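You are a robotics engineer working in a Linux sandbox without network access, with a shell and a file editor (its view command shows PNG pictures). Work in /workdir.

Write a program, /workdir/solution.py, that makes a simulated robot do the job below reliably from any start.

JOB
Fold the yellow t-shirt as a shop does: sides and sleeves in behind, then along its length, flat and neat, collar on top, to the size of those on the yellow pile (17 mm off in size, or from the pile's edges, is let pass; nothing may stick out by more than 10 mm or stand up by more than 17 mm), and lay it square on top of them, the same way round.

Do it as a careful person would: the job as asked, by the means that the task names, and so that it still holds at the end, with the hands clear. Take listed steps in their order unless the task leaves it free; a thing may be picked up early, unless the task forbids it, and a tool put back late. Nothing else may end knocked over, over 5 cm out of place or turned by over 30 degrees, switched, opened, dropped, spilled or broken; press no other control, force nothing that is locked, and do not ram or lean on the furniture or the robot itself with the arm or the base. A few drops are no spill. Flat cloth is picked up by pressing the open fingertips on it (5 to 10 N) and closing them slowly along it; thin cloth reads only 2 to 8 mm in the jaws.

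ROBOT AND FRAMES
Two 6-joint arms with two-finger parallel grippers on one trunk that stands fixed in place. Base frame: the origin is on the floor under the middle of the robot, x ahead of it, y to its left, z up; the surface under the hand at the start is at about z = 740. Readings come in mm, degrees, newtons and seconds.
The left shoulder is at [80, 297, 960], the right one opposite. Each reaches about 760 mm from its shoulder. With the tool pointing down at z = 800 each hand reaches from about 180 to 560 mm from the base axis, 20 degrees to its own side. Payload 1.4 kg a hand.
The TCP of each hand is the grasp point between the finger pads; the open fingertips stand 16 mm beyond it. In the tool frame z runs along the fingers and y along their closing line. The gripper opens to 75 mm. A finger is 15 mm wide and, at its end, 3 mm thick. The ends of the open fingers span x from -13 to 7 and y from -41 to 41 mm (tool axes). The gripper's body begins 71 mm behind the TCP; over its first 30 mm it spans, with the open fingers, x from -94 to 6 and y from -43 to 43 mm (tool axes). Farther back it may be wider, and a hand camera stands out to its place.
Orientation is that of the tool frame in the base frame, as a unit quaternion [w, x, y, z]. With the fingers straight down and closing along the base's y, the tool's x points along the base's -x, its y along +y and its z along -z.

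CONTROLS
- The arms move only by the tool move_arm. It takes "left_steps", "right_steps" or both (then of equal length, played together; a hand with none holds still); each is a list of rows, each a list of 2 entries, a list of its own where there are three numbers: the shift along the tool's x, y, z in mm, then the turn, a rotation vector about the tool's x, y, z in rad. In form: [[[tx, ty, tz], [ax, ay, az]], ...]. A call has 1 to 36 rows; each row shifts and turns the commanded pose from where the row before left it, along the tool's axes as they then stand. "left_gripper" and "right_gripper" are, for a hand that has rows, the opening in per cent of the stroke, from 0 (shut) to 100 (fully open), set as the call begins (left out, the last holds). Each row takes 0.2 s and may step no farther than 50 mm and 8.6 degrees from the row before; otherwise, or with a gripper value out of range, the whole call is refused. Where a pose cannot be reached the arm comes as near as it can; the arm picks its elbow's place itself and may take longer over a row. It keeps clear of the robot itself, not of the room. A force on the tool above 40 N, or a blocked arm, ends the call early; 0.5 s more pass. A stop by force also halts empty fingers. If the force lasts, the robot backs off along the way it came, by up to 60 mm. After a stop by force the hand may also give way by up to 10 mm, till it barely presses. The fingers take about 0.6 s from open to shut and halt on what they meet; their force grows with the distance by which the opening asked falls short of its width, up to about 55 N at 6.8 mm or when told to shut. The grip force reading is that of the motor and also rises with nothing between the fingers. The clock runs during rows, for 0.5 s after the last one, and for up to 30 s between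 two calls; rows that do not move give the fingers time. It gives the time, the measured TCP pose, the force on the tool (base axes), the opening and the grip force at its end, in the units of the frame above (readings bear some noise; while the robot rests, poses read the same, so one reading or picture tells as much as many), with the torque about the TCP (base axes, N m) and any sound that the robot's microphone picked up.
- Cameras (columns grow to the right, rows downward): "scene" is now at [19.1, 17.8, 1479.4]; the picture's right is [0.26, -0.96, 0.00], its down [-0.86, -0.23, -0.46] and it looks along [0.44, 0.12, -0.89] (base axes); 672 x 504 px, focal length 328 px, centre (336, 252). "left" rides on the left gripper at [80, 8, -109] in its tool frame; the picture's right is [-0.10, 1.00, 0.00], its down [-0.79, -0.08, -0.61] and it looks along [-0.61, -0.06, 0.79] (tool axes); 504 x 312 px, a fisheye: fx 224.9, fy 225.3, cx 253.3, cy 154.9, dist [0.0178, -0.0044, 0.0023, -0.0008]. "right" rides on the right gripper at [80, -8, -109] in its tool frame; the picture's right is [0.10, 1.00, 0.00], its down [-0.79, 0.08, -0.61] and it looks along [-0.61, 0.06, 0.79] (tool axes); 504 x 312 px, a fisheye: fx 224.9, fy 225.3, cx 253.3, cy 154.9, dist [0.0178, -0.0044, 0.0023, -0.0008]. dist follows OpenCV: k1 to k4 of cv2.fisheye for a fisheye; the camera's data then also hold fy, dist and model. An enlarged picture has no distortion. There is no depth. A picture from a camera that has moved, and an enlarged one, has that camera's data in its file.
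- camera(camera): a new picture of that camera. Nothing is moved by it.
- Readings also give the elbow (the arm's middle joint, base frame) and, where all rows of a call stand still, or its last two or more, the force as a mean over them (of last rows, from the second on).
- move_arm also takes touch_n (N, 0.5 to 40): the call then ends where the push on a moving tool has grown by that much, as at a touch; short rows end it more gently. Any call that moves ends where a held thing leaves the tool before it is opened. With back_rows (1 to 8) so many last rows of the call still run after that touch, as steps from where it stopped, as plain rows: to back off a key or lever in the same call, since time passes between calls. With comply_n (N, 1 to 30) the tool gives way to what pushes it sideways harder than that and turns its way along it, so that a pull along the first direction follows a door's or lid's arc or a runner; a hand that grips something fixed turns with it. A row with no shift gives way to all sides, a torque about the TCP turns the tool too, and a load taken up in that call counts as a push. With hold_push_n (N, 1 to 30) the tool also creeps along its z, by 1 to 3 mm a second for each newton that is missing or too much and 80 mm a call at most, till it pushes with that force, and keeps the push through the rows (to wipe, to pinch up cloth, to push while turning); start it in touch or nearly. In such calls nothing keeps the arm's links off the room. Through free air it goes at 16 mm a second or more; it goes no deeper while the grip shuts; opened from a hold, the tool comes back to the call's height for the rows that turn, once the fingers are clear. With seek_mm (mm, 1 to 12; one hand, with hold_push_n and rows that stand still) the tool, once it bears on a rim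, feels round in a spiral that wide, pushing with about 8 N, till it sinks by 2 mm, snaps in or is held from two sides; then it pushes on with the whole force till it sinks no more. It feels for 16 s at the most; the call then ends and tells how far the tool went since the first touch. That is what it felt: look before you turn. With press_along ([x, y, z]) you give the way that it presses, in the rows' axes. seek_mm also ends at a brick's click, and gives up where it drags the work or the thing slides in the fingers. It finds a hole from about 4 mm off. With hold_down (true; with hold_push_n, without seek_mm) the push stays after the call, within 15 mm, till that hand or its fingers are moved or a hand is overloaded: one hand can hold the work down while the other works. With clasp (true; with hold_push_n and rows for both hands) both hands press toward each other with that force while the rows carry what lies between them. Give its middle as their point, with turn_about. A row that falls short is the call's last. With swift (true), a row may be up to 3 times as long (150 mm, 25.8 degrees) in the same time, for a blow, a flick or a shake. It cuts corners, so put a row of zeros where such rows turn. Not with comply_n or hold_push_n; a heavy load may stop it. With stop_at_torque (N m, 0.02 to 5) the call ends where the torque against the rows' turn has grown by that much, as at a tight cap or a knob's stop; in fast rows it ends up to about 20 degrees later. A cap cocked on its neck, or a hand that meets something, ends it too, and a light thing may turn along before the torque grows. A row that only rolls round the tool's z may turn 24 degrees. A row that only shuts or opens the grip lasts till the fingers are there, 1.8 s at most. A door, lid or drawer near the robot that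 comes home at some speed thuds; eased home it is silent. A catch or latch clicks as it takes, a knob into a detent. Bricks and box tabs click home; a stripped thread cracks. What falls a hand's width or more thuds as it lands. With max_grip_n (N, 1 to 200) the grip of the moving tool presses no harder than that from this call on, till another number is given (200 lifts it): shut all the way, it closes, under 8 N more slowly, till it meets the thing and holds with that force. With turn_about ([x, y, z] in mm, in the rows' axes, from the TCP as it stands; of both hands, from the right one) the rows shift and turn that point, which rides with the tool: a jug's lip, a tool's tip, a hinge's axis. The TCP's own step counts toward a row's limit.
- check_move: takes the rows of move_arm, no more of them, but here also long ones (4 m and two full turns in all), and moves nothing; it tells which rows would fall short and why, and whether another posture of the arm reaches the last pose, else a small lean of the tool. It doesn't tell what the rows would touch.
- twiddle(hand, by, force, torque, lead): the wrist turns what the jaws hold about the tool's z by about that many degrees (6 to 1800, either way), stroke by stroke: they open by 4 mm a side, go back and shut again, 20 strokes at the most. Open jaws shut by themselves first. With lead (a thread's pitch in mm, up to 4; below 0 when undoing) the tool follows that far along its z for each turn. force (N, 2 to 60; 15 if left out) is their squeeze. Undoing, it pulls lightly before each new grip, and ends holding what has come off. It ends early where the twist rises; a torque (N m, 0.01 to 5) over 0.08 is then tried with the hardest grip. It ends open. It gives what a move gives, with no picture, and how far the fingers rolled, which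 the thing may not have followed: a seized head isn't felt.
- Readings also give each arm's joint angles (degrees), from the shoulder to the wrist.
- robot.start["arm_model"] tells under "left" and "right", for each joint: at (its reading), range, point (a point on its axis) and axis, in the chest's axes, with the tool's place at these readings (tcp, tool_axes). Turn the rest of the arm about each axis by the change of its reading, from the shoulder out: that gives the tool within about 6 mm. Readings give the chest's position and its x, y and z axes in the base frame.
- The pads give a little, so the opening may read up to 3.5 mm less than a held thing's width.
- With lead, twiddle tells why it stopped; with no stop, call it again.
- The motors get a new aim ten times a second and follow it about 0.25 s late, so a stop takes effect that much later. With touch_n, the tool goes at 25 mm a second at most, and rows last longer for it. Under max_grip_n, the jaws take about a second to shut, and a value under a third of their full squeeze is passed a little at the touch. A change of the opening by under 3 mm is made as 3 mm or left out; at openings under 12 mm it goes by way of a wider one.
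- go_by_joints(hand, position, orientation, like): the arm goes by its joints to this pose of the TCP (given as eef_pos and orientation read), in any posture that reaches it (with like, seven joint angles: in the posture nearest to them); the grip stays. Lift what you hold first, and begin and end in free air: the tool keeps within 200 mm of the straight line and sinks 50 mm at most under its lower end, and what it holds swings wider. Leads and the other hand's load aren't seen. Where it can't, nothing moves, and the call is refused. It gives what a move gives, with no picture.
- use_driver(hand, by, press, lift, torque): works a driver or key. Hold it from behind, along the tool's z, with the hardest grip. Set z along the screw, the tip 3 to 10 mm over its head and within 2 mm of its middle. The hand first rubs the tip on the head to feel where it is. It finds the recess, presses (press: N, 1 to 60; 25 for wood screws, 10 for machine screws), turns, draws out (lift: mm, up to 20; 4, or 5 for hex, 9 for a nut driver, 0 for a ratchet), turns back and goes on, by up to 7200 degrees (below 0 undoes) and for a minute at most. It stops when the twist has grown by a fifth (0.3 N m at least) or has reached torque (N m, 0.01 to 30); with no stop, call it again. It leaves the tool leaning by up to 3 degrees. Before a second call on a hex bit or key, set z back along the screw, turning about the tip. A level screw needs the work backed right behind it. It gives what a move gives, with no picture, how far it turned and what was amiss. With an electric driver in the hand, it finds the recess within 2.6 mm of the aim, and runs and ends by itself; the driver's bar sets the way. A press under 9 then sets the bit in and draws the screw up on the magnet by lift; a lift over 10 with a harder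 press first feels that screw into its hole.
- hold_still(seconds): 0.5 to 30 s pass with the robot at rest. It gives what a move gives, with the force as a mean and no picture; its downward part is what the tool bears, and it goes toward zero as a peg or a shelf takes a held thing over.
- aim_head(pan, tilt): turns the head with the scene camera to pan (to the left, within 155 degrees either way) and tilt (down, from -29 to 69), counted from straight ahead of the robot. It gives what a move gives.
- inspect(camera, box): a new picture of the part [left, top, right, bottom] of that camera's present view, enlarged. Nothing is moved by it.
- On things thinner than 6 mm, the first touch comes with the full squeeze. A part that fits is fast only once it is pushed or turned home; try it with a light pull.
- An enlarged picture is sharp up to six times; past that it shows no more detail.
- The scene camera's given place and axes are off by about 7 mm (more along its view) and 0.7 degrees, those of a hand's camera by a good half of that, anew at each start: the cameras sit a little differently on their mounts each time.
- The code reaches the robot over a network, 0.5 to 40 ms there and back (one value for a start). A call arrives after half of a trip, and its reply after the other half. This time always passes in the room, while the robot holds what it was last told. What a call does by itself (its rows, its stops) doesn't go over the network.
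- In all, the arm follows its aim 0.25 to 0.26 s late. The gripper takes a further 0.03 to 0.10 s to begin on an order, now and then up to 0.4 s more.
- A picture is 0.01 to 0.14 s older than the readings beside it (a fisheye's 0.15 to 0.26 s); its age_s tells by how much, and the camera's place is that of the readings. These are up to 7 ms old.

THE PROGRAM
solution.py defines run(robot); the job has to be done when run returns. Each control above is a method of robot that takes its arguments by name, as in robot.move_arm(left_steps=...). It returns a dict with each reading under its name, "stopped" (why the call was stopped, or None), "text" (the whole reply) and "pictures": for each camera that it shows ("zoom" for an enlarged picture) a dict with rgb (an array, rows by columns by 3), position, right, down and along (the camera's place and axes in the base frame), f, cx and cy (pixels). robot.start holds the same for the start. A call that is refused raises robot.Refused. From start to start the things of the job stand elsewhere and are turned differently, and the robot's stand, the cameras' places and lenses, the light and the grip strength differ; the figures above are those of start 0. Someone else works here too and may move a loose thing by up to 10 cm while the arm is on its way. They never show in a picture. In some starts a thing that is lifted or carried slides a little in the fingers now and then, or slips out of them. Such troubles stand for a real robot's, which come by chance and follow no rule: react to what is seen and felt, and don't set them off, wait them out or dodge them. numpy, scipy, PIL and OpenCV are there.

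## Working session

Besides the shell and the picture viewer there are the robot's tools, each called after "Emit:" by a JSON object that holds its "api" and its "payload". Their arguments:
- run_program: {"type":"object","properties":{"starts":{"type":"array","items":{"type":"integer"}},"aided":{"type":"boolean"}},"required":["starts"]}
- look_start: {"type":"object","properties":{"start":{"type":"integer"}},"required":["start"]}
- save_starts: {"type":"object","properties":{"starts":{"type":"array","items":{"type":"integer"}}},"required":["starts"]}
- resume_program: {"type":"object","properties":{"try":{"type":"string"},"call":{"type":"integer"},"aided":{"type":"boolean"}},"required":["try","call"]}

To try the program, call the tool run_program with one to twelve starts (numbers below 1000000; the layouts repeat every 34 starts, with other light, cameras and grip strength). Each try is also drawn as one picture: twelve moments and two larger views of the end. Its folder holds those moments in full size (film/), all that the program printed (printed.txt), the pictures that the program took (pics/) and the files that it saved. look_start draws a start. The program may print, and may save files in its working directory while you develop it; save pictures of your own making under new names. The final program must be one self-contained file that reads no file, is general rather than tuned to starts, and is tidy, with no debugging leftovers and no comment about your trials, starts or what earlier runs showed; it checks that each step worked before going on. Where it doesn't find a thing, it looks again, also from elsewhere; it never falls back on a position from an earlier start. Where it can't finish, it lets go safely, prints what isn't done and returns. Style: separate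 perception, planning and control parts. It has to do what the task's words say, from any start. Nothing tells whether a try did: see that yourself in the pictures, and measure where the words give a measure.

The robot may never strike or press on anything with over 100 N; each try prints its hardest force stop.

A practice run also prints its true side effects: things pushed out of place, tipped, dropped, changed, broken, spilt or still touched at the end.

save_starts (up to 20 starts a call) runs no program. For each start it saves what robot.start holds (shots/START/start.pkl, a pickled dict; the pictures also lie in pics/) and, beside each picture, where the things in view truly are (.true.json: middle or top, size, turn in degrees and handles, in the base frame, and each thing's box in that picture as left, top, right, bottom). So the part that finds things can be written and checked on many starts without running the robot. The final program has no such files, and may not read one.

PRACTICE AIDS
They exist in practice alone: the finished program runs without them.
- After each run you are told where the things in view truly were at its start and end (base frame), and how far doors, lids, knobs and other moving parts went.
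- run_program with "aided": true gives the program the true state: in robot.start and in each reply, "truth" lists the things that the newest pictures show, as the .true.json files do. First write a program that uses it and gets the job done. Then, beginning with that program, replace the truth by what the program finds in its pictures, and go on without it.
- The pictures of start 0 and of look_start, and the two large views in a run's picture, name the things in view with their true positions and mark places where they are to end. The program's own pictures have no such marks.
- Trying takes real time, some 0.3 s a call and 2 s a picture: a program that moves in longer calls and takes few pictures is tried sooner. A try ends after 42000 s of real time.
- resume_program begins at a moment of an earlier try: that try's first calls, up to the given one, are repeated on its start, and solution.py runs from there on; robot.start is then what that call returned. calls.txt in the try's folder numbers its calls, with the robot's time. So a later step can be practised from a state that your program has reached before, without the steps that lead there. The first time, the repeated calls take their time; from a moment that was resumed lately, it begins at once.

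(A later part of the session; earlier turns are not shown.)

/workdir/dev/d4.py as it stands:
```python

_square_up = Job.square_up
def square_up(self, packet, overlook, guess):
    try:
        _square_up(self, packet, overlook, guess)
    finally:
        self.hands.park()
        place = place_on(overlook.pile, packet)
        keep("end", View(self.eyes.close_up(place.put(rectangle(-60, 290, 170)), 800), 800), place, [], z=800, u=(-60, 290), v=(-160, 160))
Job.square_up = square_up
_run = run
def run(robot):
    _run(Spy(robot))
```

View /tmp/a.png

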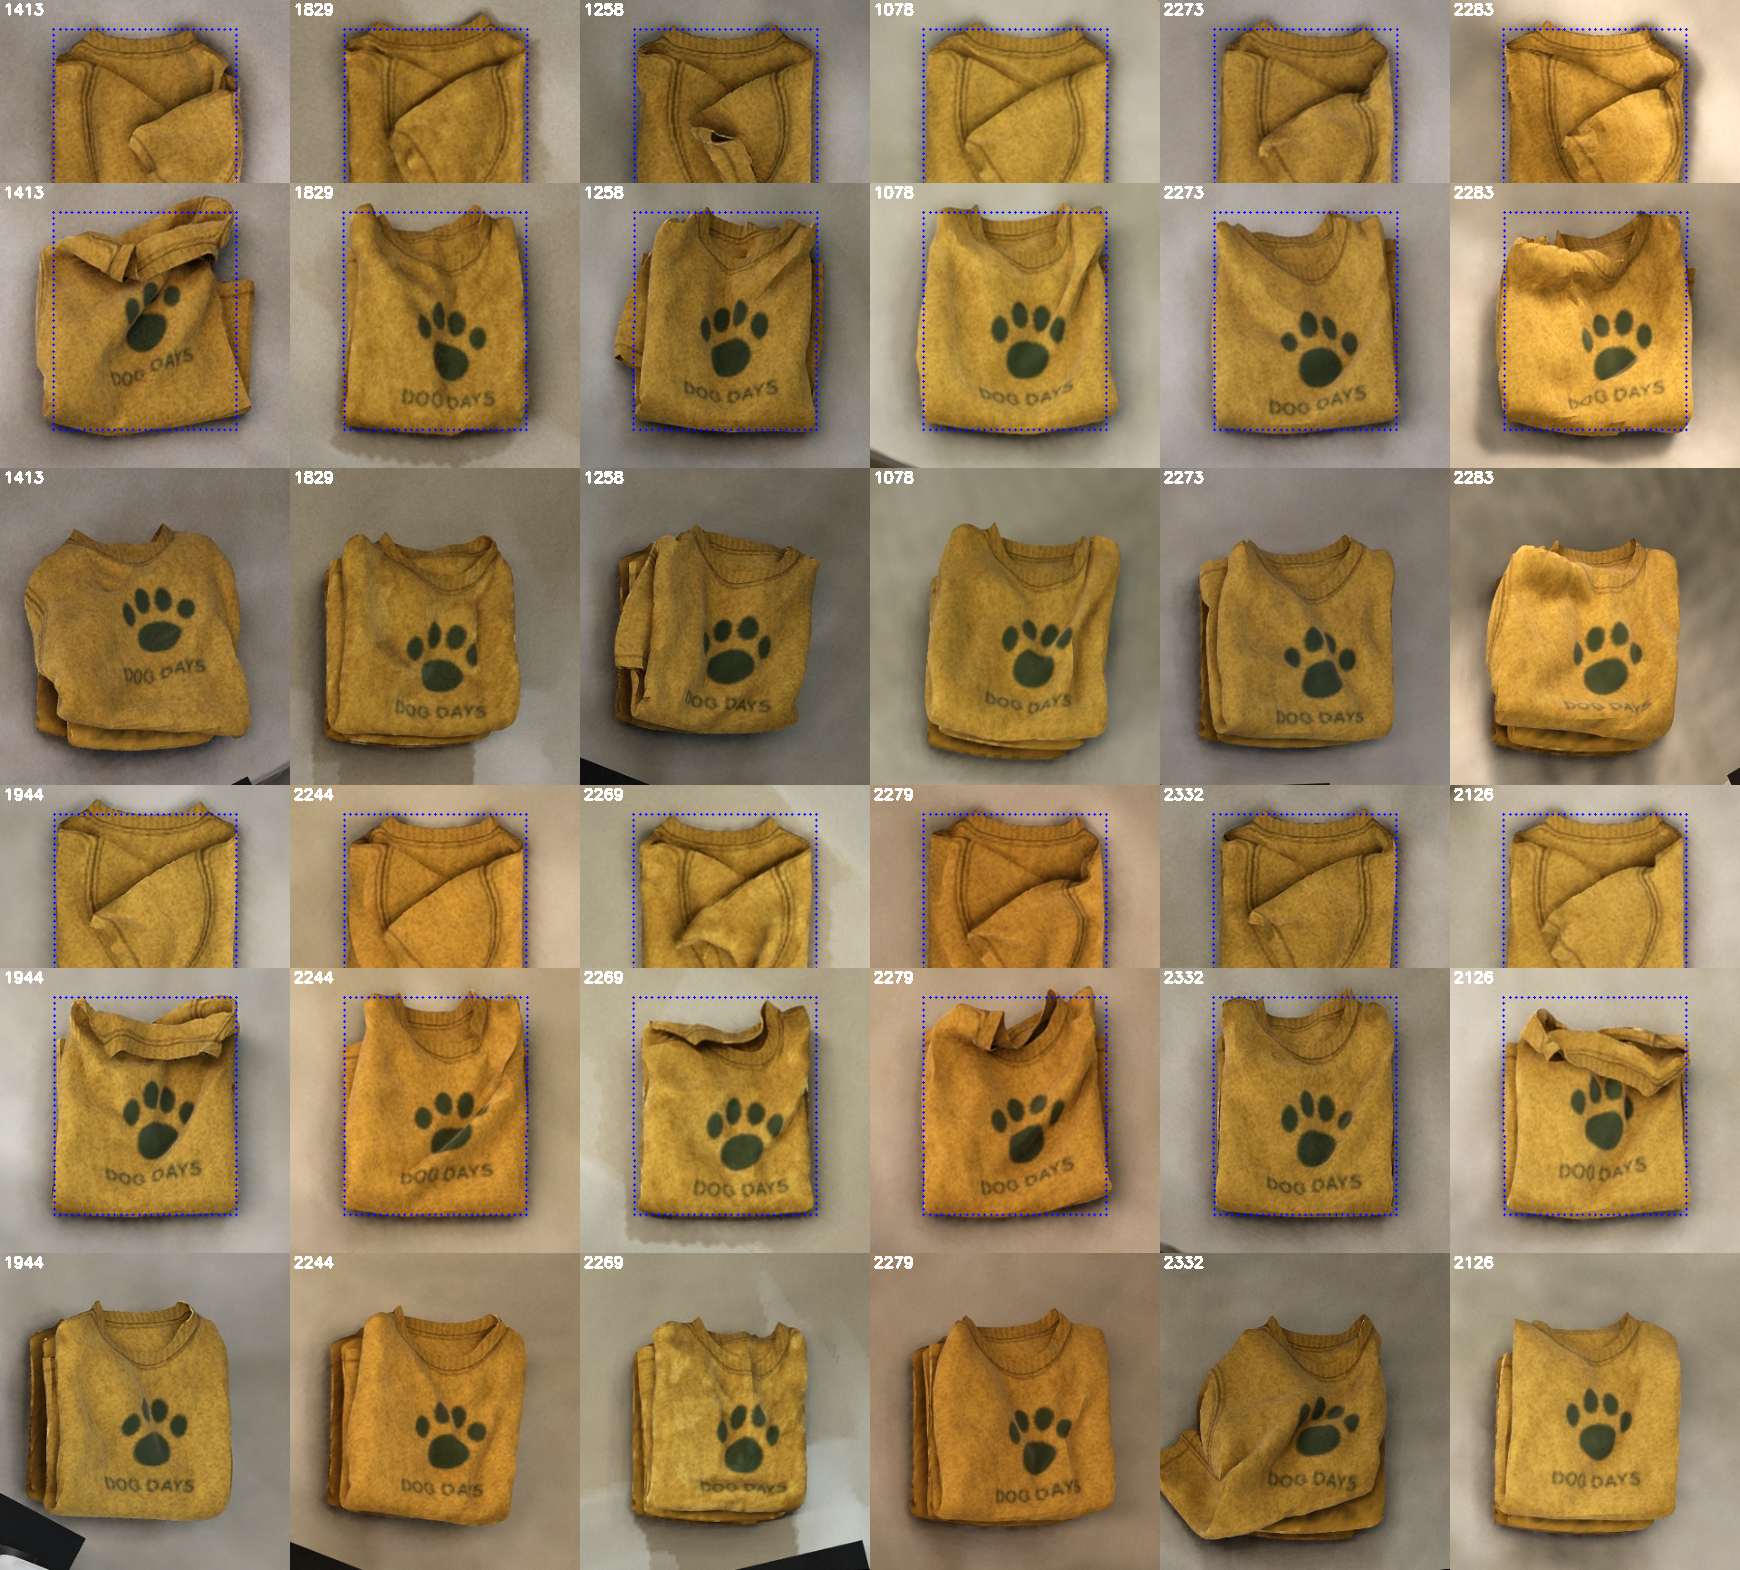

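```bash
cd /workdir/dev; ls; wc -l f1.py f2.py f3.py f4.py f5.py d4.py dbg2.py; cat mkf.sh; cat f5.py
```

```text
base.py
coll.pkl
ctl.py
ctl0.py
ctl1.py
d0.py
d1.py
d2.py
d3.py
d4.py
d5.py
dbg.py
dbg2.py
ends.py
f1.py
f1_030.py
f1_031.py
f1_032.py
f1_033.py
f1_034.py
f2.py
f3.py
f3_030.py
f3_031.py
f3_032.py
f3_033.py
f3_034.py
f3_old.py
f4.py
f4_030.py
f4_031.py
f4_032.py
f4_033.py
f4_034.py
f5.py
f5_030.py
f5_031.py
f5_032.py
f5_033.py
f5_034.py
fake.py
fake2.py
fit1.py
fit2.py
fit3.py
fit4.py
fit5.py
fit6.py
fit7.py
fit8.py
fit9.py
head.py
job0.py
job1.py
job10.py
job11.py
job2.py
job3.py
job4.py
job5.py
job6.py
job7.py
job8.py
job9.py
kin.py
kin0.py
kin1.py
kin2.py
kin3.py
lib.py
mk.sh
mkf.sh
off.py
p10.py
p11.py
p12.py
p13.py
p14.py
p15.py
p16.py
p17.py
p18.py
p19.py
p2.py
p20.py
p3.py
p4.py
p5.py
p6.py
p7.py
p8.py
p9.py
p9a.py
per.py
per2.py
per3.py
pk.py
probe1.py
reach.py
sheet.py
stereo.py
t1.py
t10.py
t11.py
t12.py
t13.py
t14.py
t15.py
t16.py
t17.py
t18.py
t19.py
t2.py
t20.py
t21.py
t22.py
t23.py
t24.py
t25.py
t26.py
t27.py
t28.py
t3.py
t30.py
t31.py
t32.py
t33.py
t34.py
t35.py
t36.py
t37.py
t38.py
t39.py
t4.py
t40.py
t41.py
t42.py
t43.py
t44.py
t45.py
t46.py
t47.py
t48.py
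t49.py
t5.py
t50.py
t51.py
t52.py
t53.py
t54.py
t55.py
t56.py
t57.py
t58.py
t59.py
t6.py
t60.py
t61.py
t62.py
t63.py
t64.py
t65.py
t66.py
t67.py
t68.py
t69.py
t7.py
t8.py
t9.py
tl.sh
tops.py
u1.py
u2.py
u3.py
u4.py
u5.py
u6.py
u7.py
u8.py
viz.py
zs.py
   679 f1.py
   202 f2.py
   522 f3.py
   476 f4.py
   177 f5.py
    13 d4.py
    62 dbg2.py
  2131 total
#!/bin/sh
# mkf.sh tail.py : development build;  mkf.sh : final build
cd /workdir/dev
if [ -n "$1" ]; then cat f1.py f2.py f3.py f4.py f5.py dbg2.py "$@" > ../solution.py
else cat f1.py f2.py f3.py f4.py f5.py | grep -vE '^\s*(if astray: )?(note|state|keep|peek|probe|hard|shot)\(' > ../solution.py; fi
python3 -m py_compile ../solution.py


# ---------------------------------------------------------------- the job

class Job:
    """Does one step after the other, and looks after each what has become of the shirt."""

    SQUARE, PASSABLE, SIZE_SLACK = 13.5, 17.0, 17.0      # how far off is left alone, let pass, and allowed in size

    def __init__(self, robot):
        self.eyes, self.hands = Eyes(robot), Hands(robot)
        self.right = self.hands.arms["right"]
        self.undone = "the shirt isn't folded"

    def do(self):
        self.hands.park()
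        packet = self.fold(self.eyes.search([(OPEN, range(-180, 180, 4))]))
        if max(abs(packet.length - FOLDED_LENGTH), abs(packet.width - FOLDED_WIDTH)) > self.SIZE_SLACK:
            print(f"The folded shirt measures {packet.length:.0f} by {packet.width:.0f} mm, which isn't the pile's size.")
        self.undone = "the shirt is folded, but isn't on the pile"
        on_pile = self.bring_to_pile(packet)
        self.undone = "the shirt is folded and on the pile, but not square on it"
        self.square_up(*on_pile)
        self.hands.park()

    def recover(self, setback):
        print(f"Looking again: {setback}.")
        self.hands.put_back()
        self.hands.park()

    def attempt(self, shirt, plan, step):
        """Take the shirt up and do the step. Gives the shirt as it is seen afterwards."""
        places = [(plan.stage, plan.end), (shirt.stage, shirt.frame)]
        try:
            step(shirt, plan, self.take(shirt, plan))
            self.hands.park()
            places[0] = plan.stage, plan.end
        except Setback as setback:
            self.recover(setback)
            places.reverse()
        return self.eyes.find(places)

    def take(self, shirt, plan):
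        self.hands.hover(plan.pinches)
        self.eyes.check_unmoved(shirt.view)
        for hand in plan.pinches:
            self.hands.find_bearings(hand, shirt.field, shirt.stage.z)
        return self.hands.pinch(plan.pinches)

    def fold(self, shirt):
        for _ in range(9):
            if shirt.stage is STRIP:
                shirt = self.attempt(shirt, LengthFold(shirt), self.fold_length)
            elif shirt.stage is FLAPPED:
                shirt = self.attempt(shirt, SideFold(shirt), self.fold_side)
            elif Turn.is_needed(shirt):
                shirt = self.attempt(shirt, Turn(shirt, self.eyes.pile, self.hands.chains), self.turn)
            else:
                shirt = self.attempt(shirt, Flip(shirt), self.flip)
            if shirt.stage is PACKET:
                return shirt
        raise Setback(f"it is still {shirt.stage.name} after several tries")

    def turn(self, _, plan, holds):
        self.hands.carry(plan.route(holds), 25)
        self.hands.release(plan.away)

    def flip(self, _, plan, holds):
        self.hands.carry(plan.rise(holds), 35)
        self.hands.carry(plan.descent(holds), 25)
        self.hands.release(plan.away)

    def fold_side(self, shirt, plan, holds):
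        self.hands.carry(plan.route(holds, self.eyes.glimpse(shirt.stage, shirt.frame)), 22)
        self.hands.release(plan.away, plan.RELEASE)

    def fold_length(self, strip, plan, holds):
        route, hem = plan.draw(holds)
        self.hands.carry(route, 22)
        hem = self.eyes.follow(strip, lambda u, v: u < 105, hem, 45, 21) or hem
        self.hands.carry(plan.lay(hem), 22)
        self.hands.release(plan.away, dict.fromkeys(HANDS, plan.RELEASE))

    def slide(self, _, plan, holds):
        self.hands.carry(plan.route(holds["right"]), 30)
        self.hands.release(plan.away, {"right": plan.RELEASE})

    def tow(self, packet, plan, holds):
        route, legs = plan.begin(holds["right"])
        self.hands.carry(route, 25)
        shirt = plan.start
        for until in legs:
            route, shirt = plan.leg(self.right.tip[:2], shirt, until)
            self.hands.carry(route, 30)
            state(self.hands.motion, f"left {until}", ["right"])
            if until in plan.LOOKS:
                shirt = self.eyes.follow(packet, plan.near_tail, shirt, 30, 14) or shirt
        printed = self.look_for_print(packet, plan.end, 45)
        self.hands.carry(plan.finish(self.right.tip[:2], printed), 10)
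        self.hands.release(plan.away, {"right": plan.RELEASE})

    def look_for_print(self, packet, guess, reach):
        around = guess.put(rectangle(-30 - reach, 255 + reach, 155 + reach))
        return packet.find_print(self.eyes.close_up(around, PILE_TOP_Z + PRINT_HEIGHT), guess, reach)

    def bring_to_pile(self, packet):
        """Gives the folded shirt as it was last measured, the overlook, and about where the shirt now lies."""
        overlook = None
        for attempt in range(8):
            if not self.eyes.measure_pile(packet):
                continue
            if overlook is None or misfit(*offset(self.eyes.pile, overlook.mapped)).max() > 14:
                overlook = Overlook(self.hands, self.eyes.pile, packet)
            plan = plan_approach(packet, place_on(overlook.mapped, packet), self.right.chain.base, 2.5 + 4 * attempt)
            note(f"PLAN {type(plan).__name__} {getattr(plan, 'probe', '')} to {plan.end.put(FOLDED_MIDDLE)} {plan.end.angle:.0f}")
            if isinstance(plan, Slide):
                packet = self.attempt(packet, plan, self.slide)
                continue
            try:
                self.eyes.check_unmoved(self.eyes.pile_view)
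                holds = self.take(packet, plan)
                overlook.recall()
                self.tow(packet, plan, holds)
                return packet, overlook, plan.end
            except Setback as setback:
                lying = plan.lying(self.right.tip[:2]) if plan.hold else packet.frame
                self.recover(setback)
            if gap_between(lying, overlook.mapped) < -25:
                return packet, overlook, lying
            packet = self.eyes.find([(PACKET, lying)])
        raise Setback("it can't be brought there")

    def locate(self, packet, overlook, guess):
        """The frame of the shirt on the pile: from the overlook, or else with the scene camera's help."""
        found = overlook.find(packet, guess)
        if found is None:
            self.hands.park()
            printed = self.look_for_print(packet, guess, 100)
            found = printed and (overlook.find(packet, printed) or printed)
        if found is None:
            raise Setback("it can't be made out there")
        note(f"SURVEY {offset(found, place_on(overlook.pile, packet))} misfit {misfit(*offset(found, place_on(overlook.pile, packet)))}")
        return found

    def nudge(self, packet, start, place):
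        """Pull the shirt on the pile toward its place. Gives the frame in which it is then expected."""
        plan = plan_nudge(packet, start, place, self.right.chain.base)
        step = self.slide if isinstance(plan, Slide) else self.tow
        note(f"NUDGE side {plan.side} at {start.local(plan.pinches['right'].goal.tip[:2])} by {offset(plan.end, start)}")
        try:
            self.hands.hover(plan.pinches)
            step(packet, plan, self.hands.pinch(plan.pinches))
        except Setback as setback:
            self.recover(setback)
            return start
        return plan.end

    def square_up(self, packet, overlook, guess):
        place = place_on(overlook.pile, packet)
        found = self.locate(packet, overlook, guess)
        for _ in range(4):
            if misfit(*offset(found, place)).max() > self.SQUARE:
                found = self.locate(packet, overlook, self.nudge(packet, found, place))
        off = misfit(*offset(found, place)).max()
        if off > self.PASSABLE:
            raise Setback(f"an edge lies {off:.0f} mm off")


def run(robot):
    job = Job(robot)
    try:
        job.do()
    except (Setback, robot.Refused) as setback:
        print(f"Not done: {job.undone} ({setback}).")
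        for step in job.hands.put_back, job.hands.put_back, job.hands.park:
            with contextlib.suppress(Setback, robot.Refused):
                step()
```

```bash
cd /workdir/dev; cat f4.py
```

```text
# ---------------------------------------------------------------- control

FRICTION = np.radians([0.33, 1.0, 1.15, 1.85, 1.2, 1.5])     # how far each joint trails its command
STIFFNESS = np.array([80, 80, 80, 10, 10, 10.0])              # N m for each radian that a joint is held back
FINGER_POINT = np.array([5.5, 2.5, 16.0])                     # a shut finger's point as the hand's camera sees it
ROW_MM, ROW_RAD, CALL_ROWS, STROKE = 48.0, np.radians(8.3), 13, 75.0


class Arm:
    """One arm: what it was told, what it reads, and what pictures and touches say about its true place."""

    def __init__(self, start, hand):
        self.hand, self.chain = hand, Chain(start, hand)
        # The errors of the joints (6), of the base's place (2), and of the camera's place (3) and turn (3).
        self.errors, self.seen_at = np.zeros(14), None
        self.doubt = np.diag(np.r_[np.radians([0.9, 1.5, 1.5, 2.2, 1.6, 2.3]), 6, 6, 4, 4, 5, [0.006] * 3] ** 2)
        self.read(start)
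        self.goal = Goal(np.zeros(3), 0.0)
        self.halted()

    def read(self, reply):
        self.reading = {"position": reply[self.hand + "_eef_pos"], "orientation": reply[self.hand + "_orientation"],
                        "like": reply[self.hand + "_joint angles"]}
        self.joints = np.radians(self.reading["like"])[Chain.JOINTS]
        self.push = reply[self.hand + "_contact_force"][2]
        self.opening = reply[self.hand + "_opening"]

    def halted(self):
        """The measured pose has become the commanded one."""
        self.command = np.array(self.reading["position"]), quaternion_matrix(self.reading["orientation"])
        self.lead, self.goal = np.zeros(6), self.stance

    @property
    def q(self):
        """The joints as they truly stand."""
        return self.joints + self.errors[:6]

    @property
    def tip(self):
        return self.chain.tip(self.q)

    @property
    def stance(self):
        return self.chain.goal(self.q, self.goal)

    def is_near(self, q):
        turn = Rot.from_matrix(self.chain.forward(q)[1].T @ self.chain.forward(self.q)[1]).magnitude()
        return np.linalg.norm(self.chain.tip(q) - self.tip) < 18 and turn < np.radians(8)

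    def friction(self, q):
        """The friction grows at shoulder and elbow with the reach."""
        beyond = max(np.linalg.norm(self.chain.tip(q)[:2] - self.chain.base) - 200, 0)
        return FRICTION * (1 + beyond * np.array([0, 0.0027, 0.0004, 0, 0, 0]))

    def bend(self, q, load):
        """How far the command must lie beyond this posture for the fingertips to press down with the load."""
        tcp, tool, points, axes = self.chain.forward(q)
        return cross(axes, tcp + tool @ TIP - points) @ UP * -load / 1000 / STIFFNESS

    def commands(self, postures, load):
        """The joint angles to command so that the joints, for all their friction, pass through these postures."""
        now, lead, commands = self.q, self.lead, []
        for q in postures:
            way, band = q - now, self.friction(q)
            moves = np.abs(way) > np.radians(0.13)
            keeps = (lead * way > 0) & (np.abs(np.abs(lead) / band - 1.1) < 0.5) & (len(postures) <= 4)
            lead = np.where(moves & ~keeps, np.sign(way) * band, lead)
            now = np.where(moves, q, now)
            commands.append(now - self.errors[:6] + lead + self.bend(now, load))
        return commands

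    def arrived(self, command, joints, load):
        """A call has ended with this commanded pose, made from these joint angles."""
        band = 1.6 * self.friction(self.q)
        self.command, self.lead = command, np.clip(joints - self.joints - self.bend(self.q, load), -band, band)

    def _true_pose(self, errors):
        return self.chain.forward(self.joints + errors[:6], np.r_[errors[6:8], 0])[:2]

    def true_camera(self, camera, errors=None):
        """The hand's camera where it truly is, if the arm has these errors."""
        errors = self.errors if errors is None else errors
        (read_tcp, read_tool), (tcp, tool) = self.chain.forward(self.joints)[:2], self._true_pose(errors)
        true = copy.copy(camera)
        true.position = tcp + tool @ (read_tool.T @ (camera.position - read_tcp) + errors[8:11])
        true.axes = tool @ Rot.from_rotvec(errors[11:]).as_matrix() @ read_tool.T @ camera.axes
        return true

    def believe(self, errors, doubt):
        self.errors, self.doubt = errors, (doubt + doubt.T) / 2
        self.chain.shift, self.chain.offsets = np.r_[errors[6:8], 0], errors[:6]

    def _slopes(self, measure):
        steps = np.diag(np.sqrt(np.diag(self.doubt)) * 0.01)
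        return np.array([(measure(self.errors + step) - measure(self.errors)) / step.sum() for step in steps]).T

    def _learn(self, measure, seen, noise):
        """A Kalman step, unless what was seen is past belief."""
        slopes, news = self._slopes(measure), seen - measure(self.errors)
        spread = slopes @ self.doubt @ slopes.T + noise ** 2 * np.eye(len(news))
        if news @ np.linalg.solve(spread, news) < 25:
            gain = self.doubt @ slopes.T @ np.linalg.inv(spread)
            self.believe(self.errors + gain @ news, self.doubt - gain @ slopes @ self.doubt)

    def learn_touch(self, z):
        """The fingertips rest on something at height z."""
        note(f"  {self.hand} touch: off {self.tip[2] - z:.1f}")
        self._learn(lambda errors: self.chain.tip(self.joints + errors[:6])[2:], z, 2.5)

    def learn_fingers(self, camera):
        """How the camera sits on its mount, from where it sees the points of the empty fingers."""
        for side in -1, 1:
            def pixel(errors):
                tcp, tool = self._true_pose(errors)
                point = (FINGER_POINT + (0, self.opening / 2, 0)) * (1, side, 1)
                return self.true_camera(camera, errors).project(tcp + tool @ point)

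            seen = fingertip_pixel(camera, pixel(self.errors))
            if seen is not None:
                self._learn(pixel, seen, 1.5)

    def learn_place(self, camera, field, z):
        """Where the arm truly is, from cloth edges that the scene camera has mapped. False if they don't match."""
        if self.seen_at is not None:
            moved = min(np.abs(self.joints - self.seen_at).max() / 0.4, 1.0)
            self.doubt = self.doubt + np.diag([np.radians(0.08 + 0.25 * moved) ** 2] * 6 + [0] * 8)
        pivot, true = self.tip, self.true_camera(camera)

        def move(errors):
            other = self.true_camera(camera, errors)
            turn = other.axes @ true.axes.T
            return np.r_[other.position - pivot - turn @ (true.position - pivot), Rot.from_matrix(turn).as_rotvec()]

        slopes = self._slopes(move)
        prior = slopes @ self.doubt @ slopes.T
        change, posterior, agree = register(true, field, z, prior, pivot)
        note(f"  {self.hand} sees: change {change[:3]} {np.degrees(change[3:])} share {agree.mean():.2f} n {agree.sum()} surprise {change @ np.linalg.solve(prior, change):.0f}")
        if agree.mean() < 0.15 or agree.sum() < 80 or change @ np.linalg.solve(prior, change) > 70:
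            return False
        gain = self.doubt @ slopes.T @ np.linalg.inv(prior)
        self.believe(self.errors + gain @ change, self.doubt - gain @ (prior - posterior) @ gain.T)
        self.seen_at = self.joints
        return True


class Motion:
    """Moves both arms together. Openings (mm) and loads (N) are given as {hand: value}."""

    def __init__(self, robot):
        self.robot = robot
        self.arms = {hand: Arm(robot.start, hand) for hand in HANDS}
        self.chains = {hand: arm.chain for hand, arm in self.arms.items()}

    def _read(self, reply):
        for arm in self.arms.values():
            arm.read(reply)
        probe(self, t=reply["t"])

    def settle(self, hands):
        """Command the measured pose, so that it is known again what the arms are told."""
        for hand in hands:
            reading = {name: [float(x) for x in value] for name, value in self.arms[hand].reading.items()}
            try:
                self._read(self.robot.go_by_joints(hand=hand, **reading))
            except self.robot.Refused as refusal:
                note(f"  settle refused {refusal}")
                self._read(self.robot.hold_still(seconds=0.5))
            self.arms[hand].halted()

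    def _call(self, rows, openings=None, **options):
        """One call with these rows for each hand. False if it was stopped or fell short."""
        options.update({hand + "_steps": steps for hand, steps in rows.items()})
        options.update({hand + "_gripper": 100 * openings[hand] / STROKE for hand in rows if openings})
        try:
            reply = self.robot.move_arm(**options)
        except self.robot.Refused as refusal:
            self._read(self.robot.hold_still(seconds=0.5))
            self.settle(rows)
            raise Setback(f"a move was refused ({refusal})") from refusal
        self._read(reply)
        if reply["stopped"]:
            note(f"  STOP {reply['stopped']}")
            for arm in self.arms.values():
                arm.halted()
        elif any("hand out of reach" in name for name in reply):
            note(f"  SHORT {[(k[:5], v) for k, v in reply.items() if 'out of reach' in k]}")
            self.settle(rows)
        else:
            return True
        return False

    def _rows(self, commands):
        """Rows of {hand: (step, pose after it, joint angles aimed at)} that pass through the commands."""
        rows, last = [], {hand: self.arms[hand].command for hand in commands}
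        for aims in zip(*commands.values()):
            steps = {}
            for hand, joints in zip(commands, aims):
                (place, tool), (tcp, axes) = last[hand], self.chains[hand].forward(joints)[:2]
                steps[hand] = tcp - place, Rot.from_matrix(tool.T @ axes).as_rotvec(), joints
            parts = 1 + int(max(max(np.linalg.norm(shift) / ROW_MM, np.linalg.norm(turn) / ROW_RAD)
                                for shift, turn, _ in steps.values()))
            for _ in range(parts):
                rows.append({})
                for hand, (shift, turn, joints) in steps.items():
                    place, tool = last[hand]
                    last[hand] = place + shift / parts, tool @ Rot.from_rotvec(turn / parts).as_matrix()
                    rows[-1][hand] = [(tool.T @ shift / parts).tolist(), (turn / parts).tolist()], last[hand], joints
        return rows

    def follow(self, postures, openings=None, rest=0, loads=None):
        """Play lists of true postures, and then rest for so many rows. False if that ended early."""
        loads = loads or dict.fromkeys(postures, 0.0)
        rows = self._rows({hand: self.arms[hand].commands(way + way[-1:] * rest, loads[hand])
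                           for hand, way in postures.items()})
        calls = -(-len(rows) // CALL_ROWS)
        for i in range(calls):
            part = rows[i * len(rows) // calls:(i + 1) * len(rows) // calls]
            if not self._call({hand: [row[hand][0] for row in part] for hand in postures}, openings):
                return False
            for hand in postures:
                self.arms[hand].arrived(*part[-1][hand][1:], loads[hand])
        return True

    def _arrive(self, postures, openings, rest):
        """Follow the postures through free air. False if the arms haven't come to the last ones."""
        if not self.follow(postures, openings, rest):
            return False
        astray = [hand for hand, way in postures.items() if not self.arms[hand].is_near(way[-1])]
        if astray: note(f"  ASTRAY {[(h, self.arms[h].tip - self.chains[h].tip(postures[h][-1])) for h in astray]}")
        self.settle(astray)
        return not astray

    def _goal_rows(self, route, step):
        rows, starts = [], {hand: self.arms[hand].goal for hand in route[0]}
        for ends in route:
            count = max(starts[hand].rows_to(ends[hand], step) for hand in ends)
            rows += [{hand: starts[hand].toward(ends[hand], i / count) for hand in ends} for i in range(1, count + 1)]
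            starts = ends
        return rows

    def _postures(self, rows, caution=0):
        postures, now = {hand: [] for hand in rows[0]}, {hand: arm.q for hand, arm in self.arms.items()}
        for row in rows:
            now = solve_both(self.chains, row, now, True, caution)
            for hand in row:
                postures[hand].append(now[hand])
        return postures

    def _aim_at(self, goals):
        for hand, goal in goals.items():
            self.arms[hand].goal = goal

    def nearest(self, rows):
        """Which of the {hand: goal} the fingertips are nearest to."""
        return np.argmin([sum(np.linalg.norm(goal.tip - self.arms[hand].tip) for hand, goal in row.items()) for row in rows])

    def glide(self, route, step, openings=None, check=lambda: None):
        """Move the fingertips through a list of {hand: goal} in straight lines, at `step` mm a row."""
        rows = self._goal_rows(route, step)
        for caution in range(3):
            arrived = self._arrive(self._postures(rows, caution), openings, 0)
            check()
            if arrived:
                break
            rows = rows[self.nearest(rows):]
        if max(np.linalg.norm(goal.tip - self.arms[hand].tip) for hand, goal in route[-1].items()) > 35:
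            raise Setback("an arm didn't get where it should")
        self._aim_at(route[-1])

    def feel(self, goals, step, **options):
        """A straight move that is meant to end in touch, and so may end early."""
        self.follow(self._postures(self._goal_rows([goals], step)), **options)
        self._aim_at(goals)

    def _swing(self, ends, clear=850.0):
        """Postures that lead by the joints to these, with the fingertips kept high on the way."""
        count, postures = 2, {}
        for hand, end in ends.items():
            poses = [self.chains[hand].forward(q)[:2] for q in np.linspace(self.arms[hand].q, end, 9)]
            for (a, a_axes), (b, b_axes) in zip(poses, poses[1:]):
                rows = max(np.linalg.norm(b - a) / 40, Rot.from_matrix(a_axes.T @ b_axes).magnitude() / 0.125)
                count = max(count, int(np.ceil(8 * rows)))
        for hand, end in ends.items():
            arm, chain, postures[hand] = self.arms[hand], self.chains[hand], []
            for i, q in enumerate(np.linspace(arm.q, end, count + 1)[1:-1], 1):
                goal = chain.goal(q, Goal(arm.tip, 0.0, slack=0.3))
                height = min(clear, arm.tip[2] + 25 * i, chain.tip(end)[2] + 25 * (count - i))
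                postures[hand].append(chain.solve(goal.but(UP * max(height - goal.tip[2], 0)), q)[0])
            postures[hand].append(end)
        return postures

    def gap(self, postures):
        return ball_gaps(*(arm.chain.balls(postures.get(hand, arm.q)) for hand, arm in self.arms.items())).min()

    def _safest_order(self, ends):
        """Both arms together, or one after the other where that keeps them farther apart."""
        def merit(order):
            postures, least = {}, 40.0
            for hands in order:
                for share in np.linspace(0.1, 1, 10):
                    postures.update({hand: (1 - share) * self.arms[hand].q + share * ends[hand] for hand in hands})
                    least = min(least, self.gap(postures))
            return least - 5 * len(order)

        in_turn = [[(hand,), (OTHER[hand],)] for hand in ends if OTHER[hand] in ends]
        return max([[tuple(ends)]] + in_turn, key=merit)

    def travel(self, goals, openings=None, rest=0):
        """Take the empty hands to the goals."""
        for caution in range(3):
            ends = solve_both(self.chains, goals, {hand: arm.q for hand, arm in self.arms.items() if hand not in goals},
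                              caution=caution)
            order = self._safest_order({hand: ends[hand] for hand in goals})
            if all(self._arrive(self._swing({hand: ends[hand] for hand in hands}), openings, rest * (hands is order[-1]))
                   for hands in order):
                return self._aim_at(goals)
        raise Setback("an arm didn't get where it should")

    def bear(self, loads):
        """Press straight down, from where the fingertips rest."""
        for hand, load in loads.items():
            arm = self.arms[hand]
            arm.lead = np.clip(arm.bend(arm.q, load), -arm.friction(arm.q) / 2, arm.friction(arm.q) / 2)
        self.follow({hand: [self.arms[hand].q] for hand in loads}, loads=loads)

    def grip(self, openings, **options):
        """Set the jaws and leave the arms as they are."""
        self._call({hand: [[[0, 0, 0], [0, 0, 0]]] for hand in openings}, openings, **options)


class Hands:
    """Takes cloth up, carries it and lets go of it."""

    LOAD, SQUEEZE = 7.0, 40.0

    def __init__(self, robot):
        self.robot, self.motion = robot, Motion(robot)
        self.arms, self.chains = self.motion.arms, self.motion.chains
        self.way = []      # the goals passed since the cloth was taken up

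    def park(self):
        self.motion.travel(PARK)
        self.motion.settle(HANDS)

    def picture(self, hand):
        return Camera(self.robot.camera(camera=hand)["pictures"][hand])

    def hover(self, pinches):
        self.motion.travel({hand: pinch.goal.but(UP * (70 + 10 * pinch.thick)) for hand, pinch in pinches.items()},
                           {hand: pinch.opening for hand, pinch in pinches.items()}, rest=2)

    def find_bearings(self, hand, field, z):
        """Match what the hand sees with the distance field of the cloth's edge; if need be from higher up.

        Gives the last picture. An arm that finds no match goes by what it has seen elsewhere.
        """
        arm = self.arms[hand]
        for attempt in range(3):
            if attempt:
                self.motion.travel({hand: arm.goal.but(UP * 45, slack=0.5)}, rest=2)
            camera = self.picture(hand)
            arm.learn_fingers(camera)
            if arm.learn_place(camera, field, z):
                break
        if arm.seen_at is None:
            raise Setback("a hand doesn't see the cloth where it should be")
        return arm.true_camera(camera)

    def _press(self, pinches, load):
        """Lower the open fingertips till they touch, and press."""
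        goals = {hand: pinch.goal for hand, pinch in pinches.items()}
        for depth in 2, 7, 12, 17:
            self.motion.feel({hand: goal.but(-UP * depth) for hand, goal in goals.items()}, 9.5)
            goals = {hand: goal for hand, goal in goals.items()
                     if self.arms[hand].push < 5 and self.arms[hand].tip[2] < goal.tip[2] - depth + 5}
            if not goals:
                break
        self.motion.bear(dict.fromkeys(pinches, load))
        weak = [hand for hand in pinches if self.arms[hand].push < 0.8 * self.LOAD]
        if weak:
            self.motion.bear(dict.fromkeys(weak, load))
        state(self.motion, f"press {depth} {weak}", pinches)
        for hand, pinch in pinches.items():
            arm, goal = self.arms[hand], pinch.goal
            if not pinch.thick and abs(arm.tip[2] - goal.tip[2]) < 14:
                arm.learn_touch(max(goal.tip[2] + 1, TABLE_Z + (arm.opening / 2 + 3) * abs(direction(goal.tilt)[1])))
            arm.goal = replace(goal, tip=arm.tip) if pinch.scoop is None else arm.stance

    def _close(self, pinches):
        shut, scoops = dict.fromkeys(pinches, 0.0), [np.linalg.norm(0 if p.scoop is None else p.scoop) for p in pinches.values()]
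        if not any(scoops):
            return self.motion.grip(shut, max_grip_n=self.SQUEEZE)
        rows = 3 + any(pinch.thick for pinch in pinches.values())
        self.motion.feel({hand: self.arms[hand].goal.but(pinch.scoop) for hand, pinch in pinches.items()}, max(scoops) / rows,
                         openings=shut, rest=7 - rows, loads=dict.fromkeys(pinches, self.LOAD))

    def pinch(self, pinches):
        """Take the cloth up from over the goals, trying again where a hand misses it. Gives {hand: hold}."""
        holds = {}
        for attempt in range(2 if any(pinch.thick for pinch in pinches.values()) else 4):
            self.motion.glide([{hand: pinch.goal.but(UP * (26 + 10 * pinch.thick)) for hand, pinch in pinches.items()}], 15,
                              {hand: pinch.opening for hand, pinch in pinches.items()})
            self._press(pinches, self.LOAD + attempt)
            peek(self, pinches)
            self._close(pinches)
            peek(self, pinches)
            note("  landed " + str({h: ((self.arms[h].tip - p.goal.tip).round(1), self.arms[h].opening, self.arms[h].push) for h, p in pinches.items()}))
            holds.update({hand: Hold(pinch, self.arms[hand].stance) for hand, pinch in pinches.items()
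                          if pinch.least < self.arms[hand].opening < THICKEST})
            pinches = {hand: pinch.again() for hand, pinch in pinches.items() if hand not in holds}
            if not pinches:
                self.way = [{hand: self.arms[hand].goal for hand in holds}]
                return holds
            note("  MISSED " + str(list(pinches)))
            self.motion.grip(dict.fromkeys(pinches, 26.0))
            self.motion.glide([{hand: pinch.goal.but(UP * 48 + pinch.clear) for hand, pinch in pinches.items()}], 20)
        raise Setback("the cloth can't be taken up")

    def _check_hold(self):
        if any(self.arms[hand].opening < THINNEST for hand in self.way[0]):
            raise Setback("the cloth has slipped out of the fingers")

    def carry(self, route, step):
        self.way += route
        self.motion.glide(route, step, check=self._check_hold)

    def release(self, away, openings=None):
        """Open the jaws, and leave by a list of {hand: shift from here}."""
        state(self.motion, "laid", away[0])
        self.way = []
        self.motion.grip(openings or dict.fromkeys(away[0], 40.0))
        self.motion.glide([{hand: self.arms[hand].goal.but(shift, slack=0.5) for hand, shift in row.items()} for row in away], 19)

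    def put_back(self):
        """Let go of whatever is held: what hangs from two hands is first taken back the way it came."""
        way, self.way = self.way, []
        held = [hand for hand, arm in self.arms.items() if arm.opening < THICKEST]
        if way and len(way[0]) > 1 and max(arm.tip[2] for arm in self.arms.values()) > TABLE_Z + 70:
            back = way[self.motion.nearest(way)::-1]
            self.motion.glide(back[:-1] + [{hand: goal.but(UP * 15) for hand, goal in way[0].items()}], 25)
        if held:
            self.release([dict.fromkeys(held, UP * 70)])


class Overlook:
    """Looks down on the pile with the right hand's camera, always from one place, so that its errors cancel."""

    def __init__(self, hands, mapped, packet):
        """`mapped` is the pile's frame as the scene camera has it."""
        self.hands, self.arm, self.mapped = hands, hands.arms["right"], mapped
        self.goal = plan_overlook(mapped, self.arm.chain)
        self._go()
        self.camera = hands.find_bearings("right", GRID.distance(GRID.fill(mapped.put(PILE_OUTLINE))), PILE_RIM_Z)
        self.goal, self.bearings = self.arm.goal, (self.arm.errors, self.arm.doubt)
        view = View(self.camera, PILE_RIM_Z)
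        self.bare = GRID.distance(view.cloth & GRID.fill(mapped.put(rectangle(-25, 255, 120))))
        self.pile = find_pile(view, packet.frame.put(PACKET.outline)) or mapped
        shot("bare", self.camera, mapped=mapped, pile=self.pile, packet=packet)

    def _go(self):
        self.hands.motion.travel({"right": self.goal}, {"right": STROKE}, rest=2)

    def recall(self):
        """Go by the errors that the arm has over the pile."""
        self.arm.believe(*self.bearings)

    def find(self, packet, guess):
        """The frame of the folded shirt on the pile, or None."""
        self.recall()
        self._go()
        camera = steadied(self.arm.true_camera(self.hands.picture("right")), self.camera, self.pile)
        found = packet.find_on_pile(camera, self.bare, guess)
        shot("survey", camera, guess=guess, found=found, pile=self.pile, packet=packet)
        return found
```

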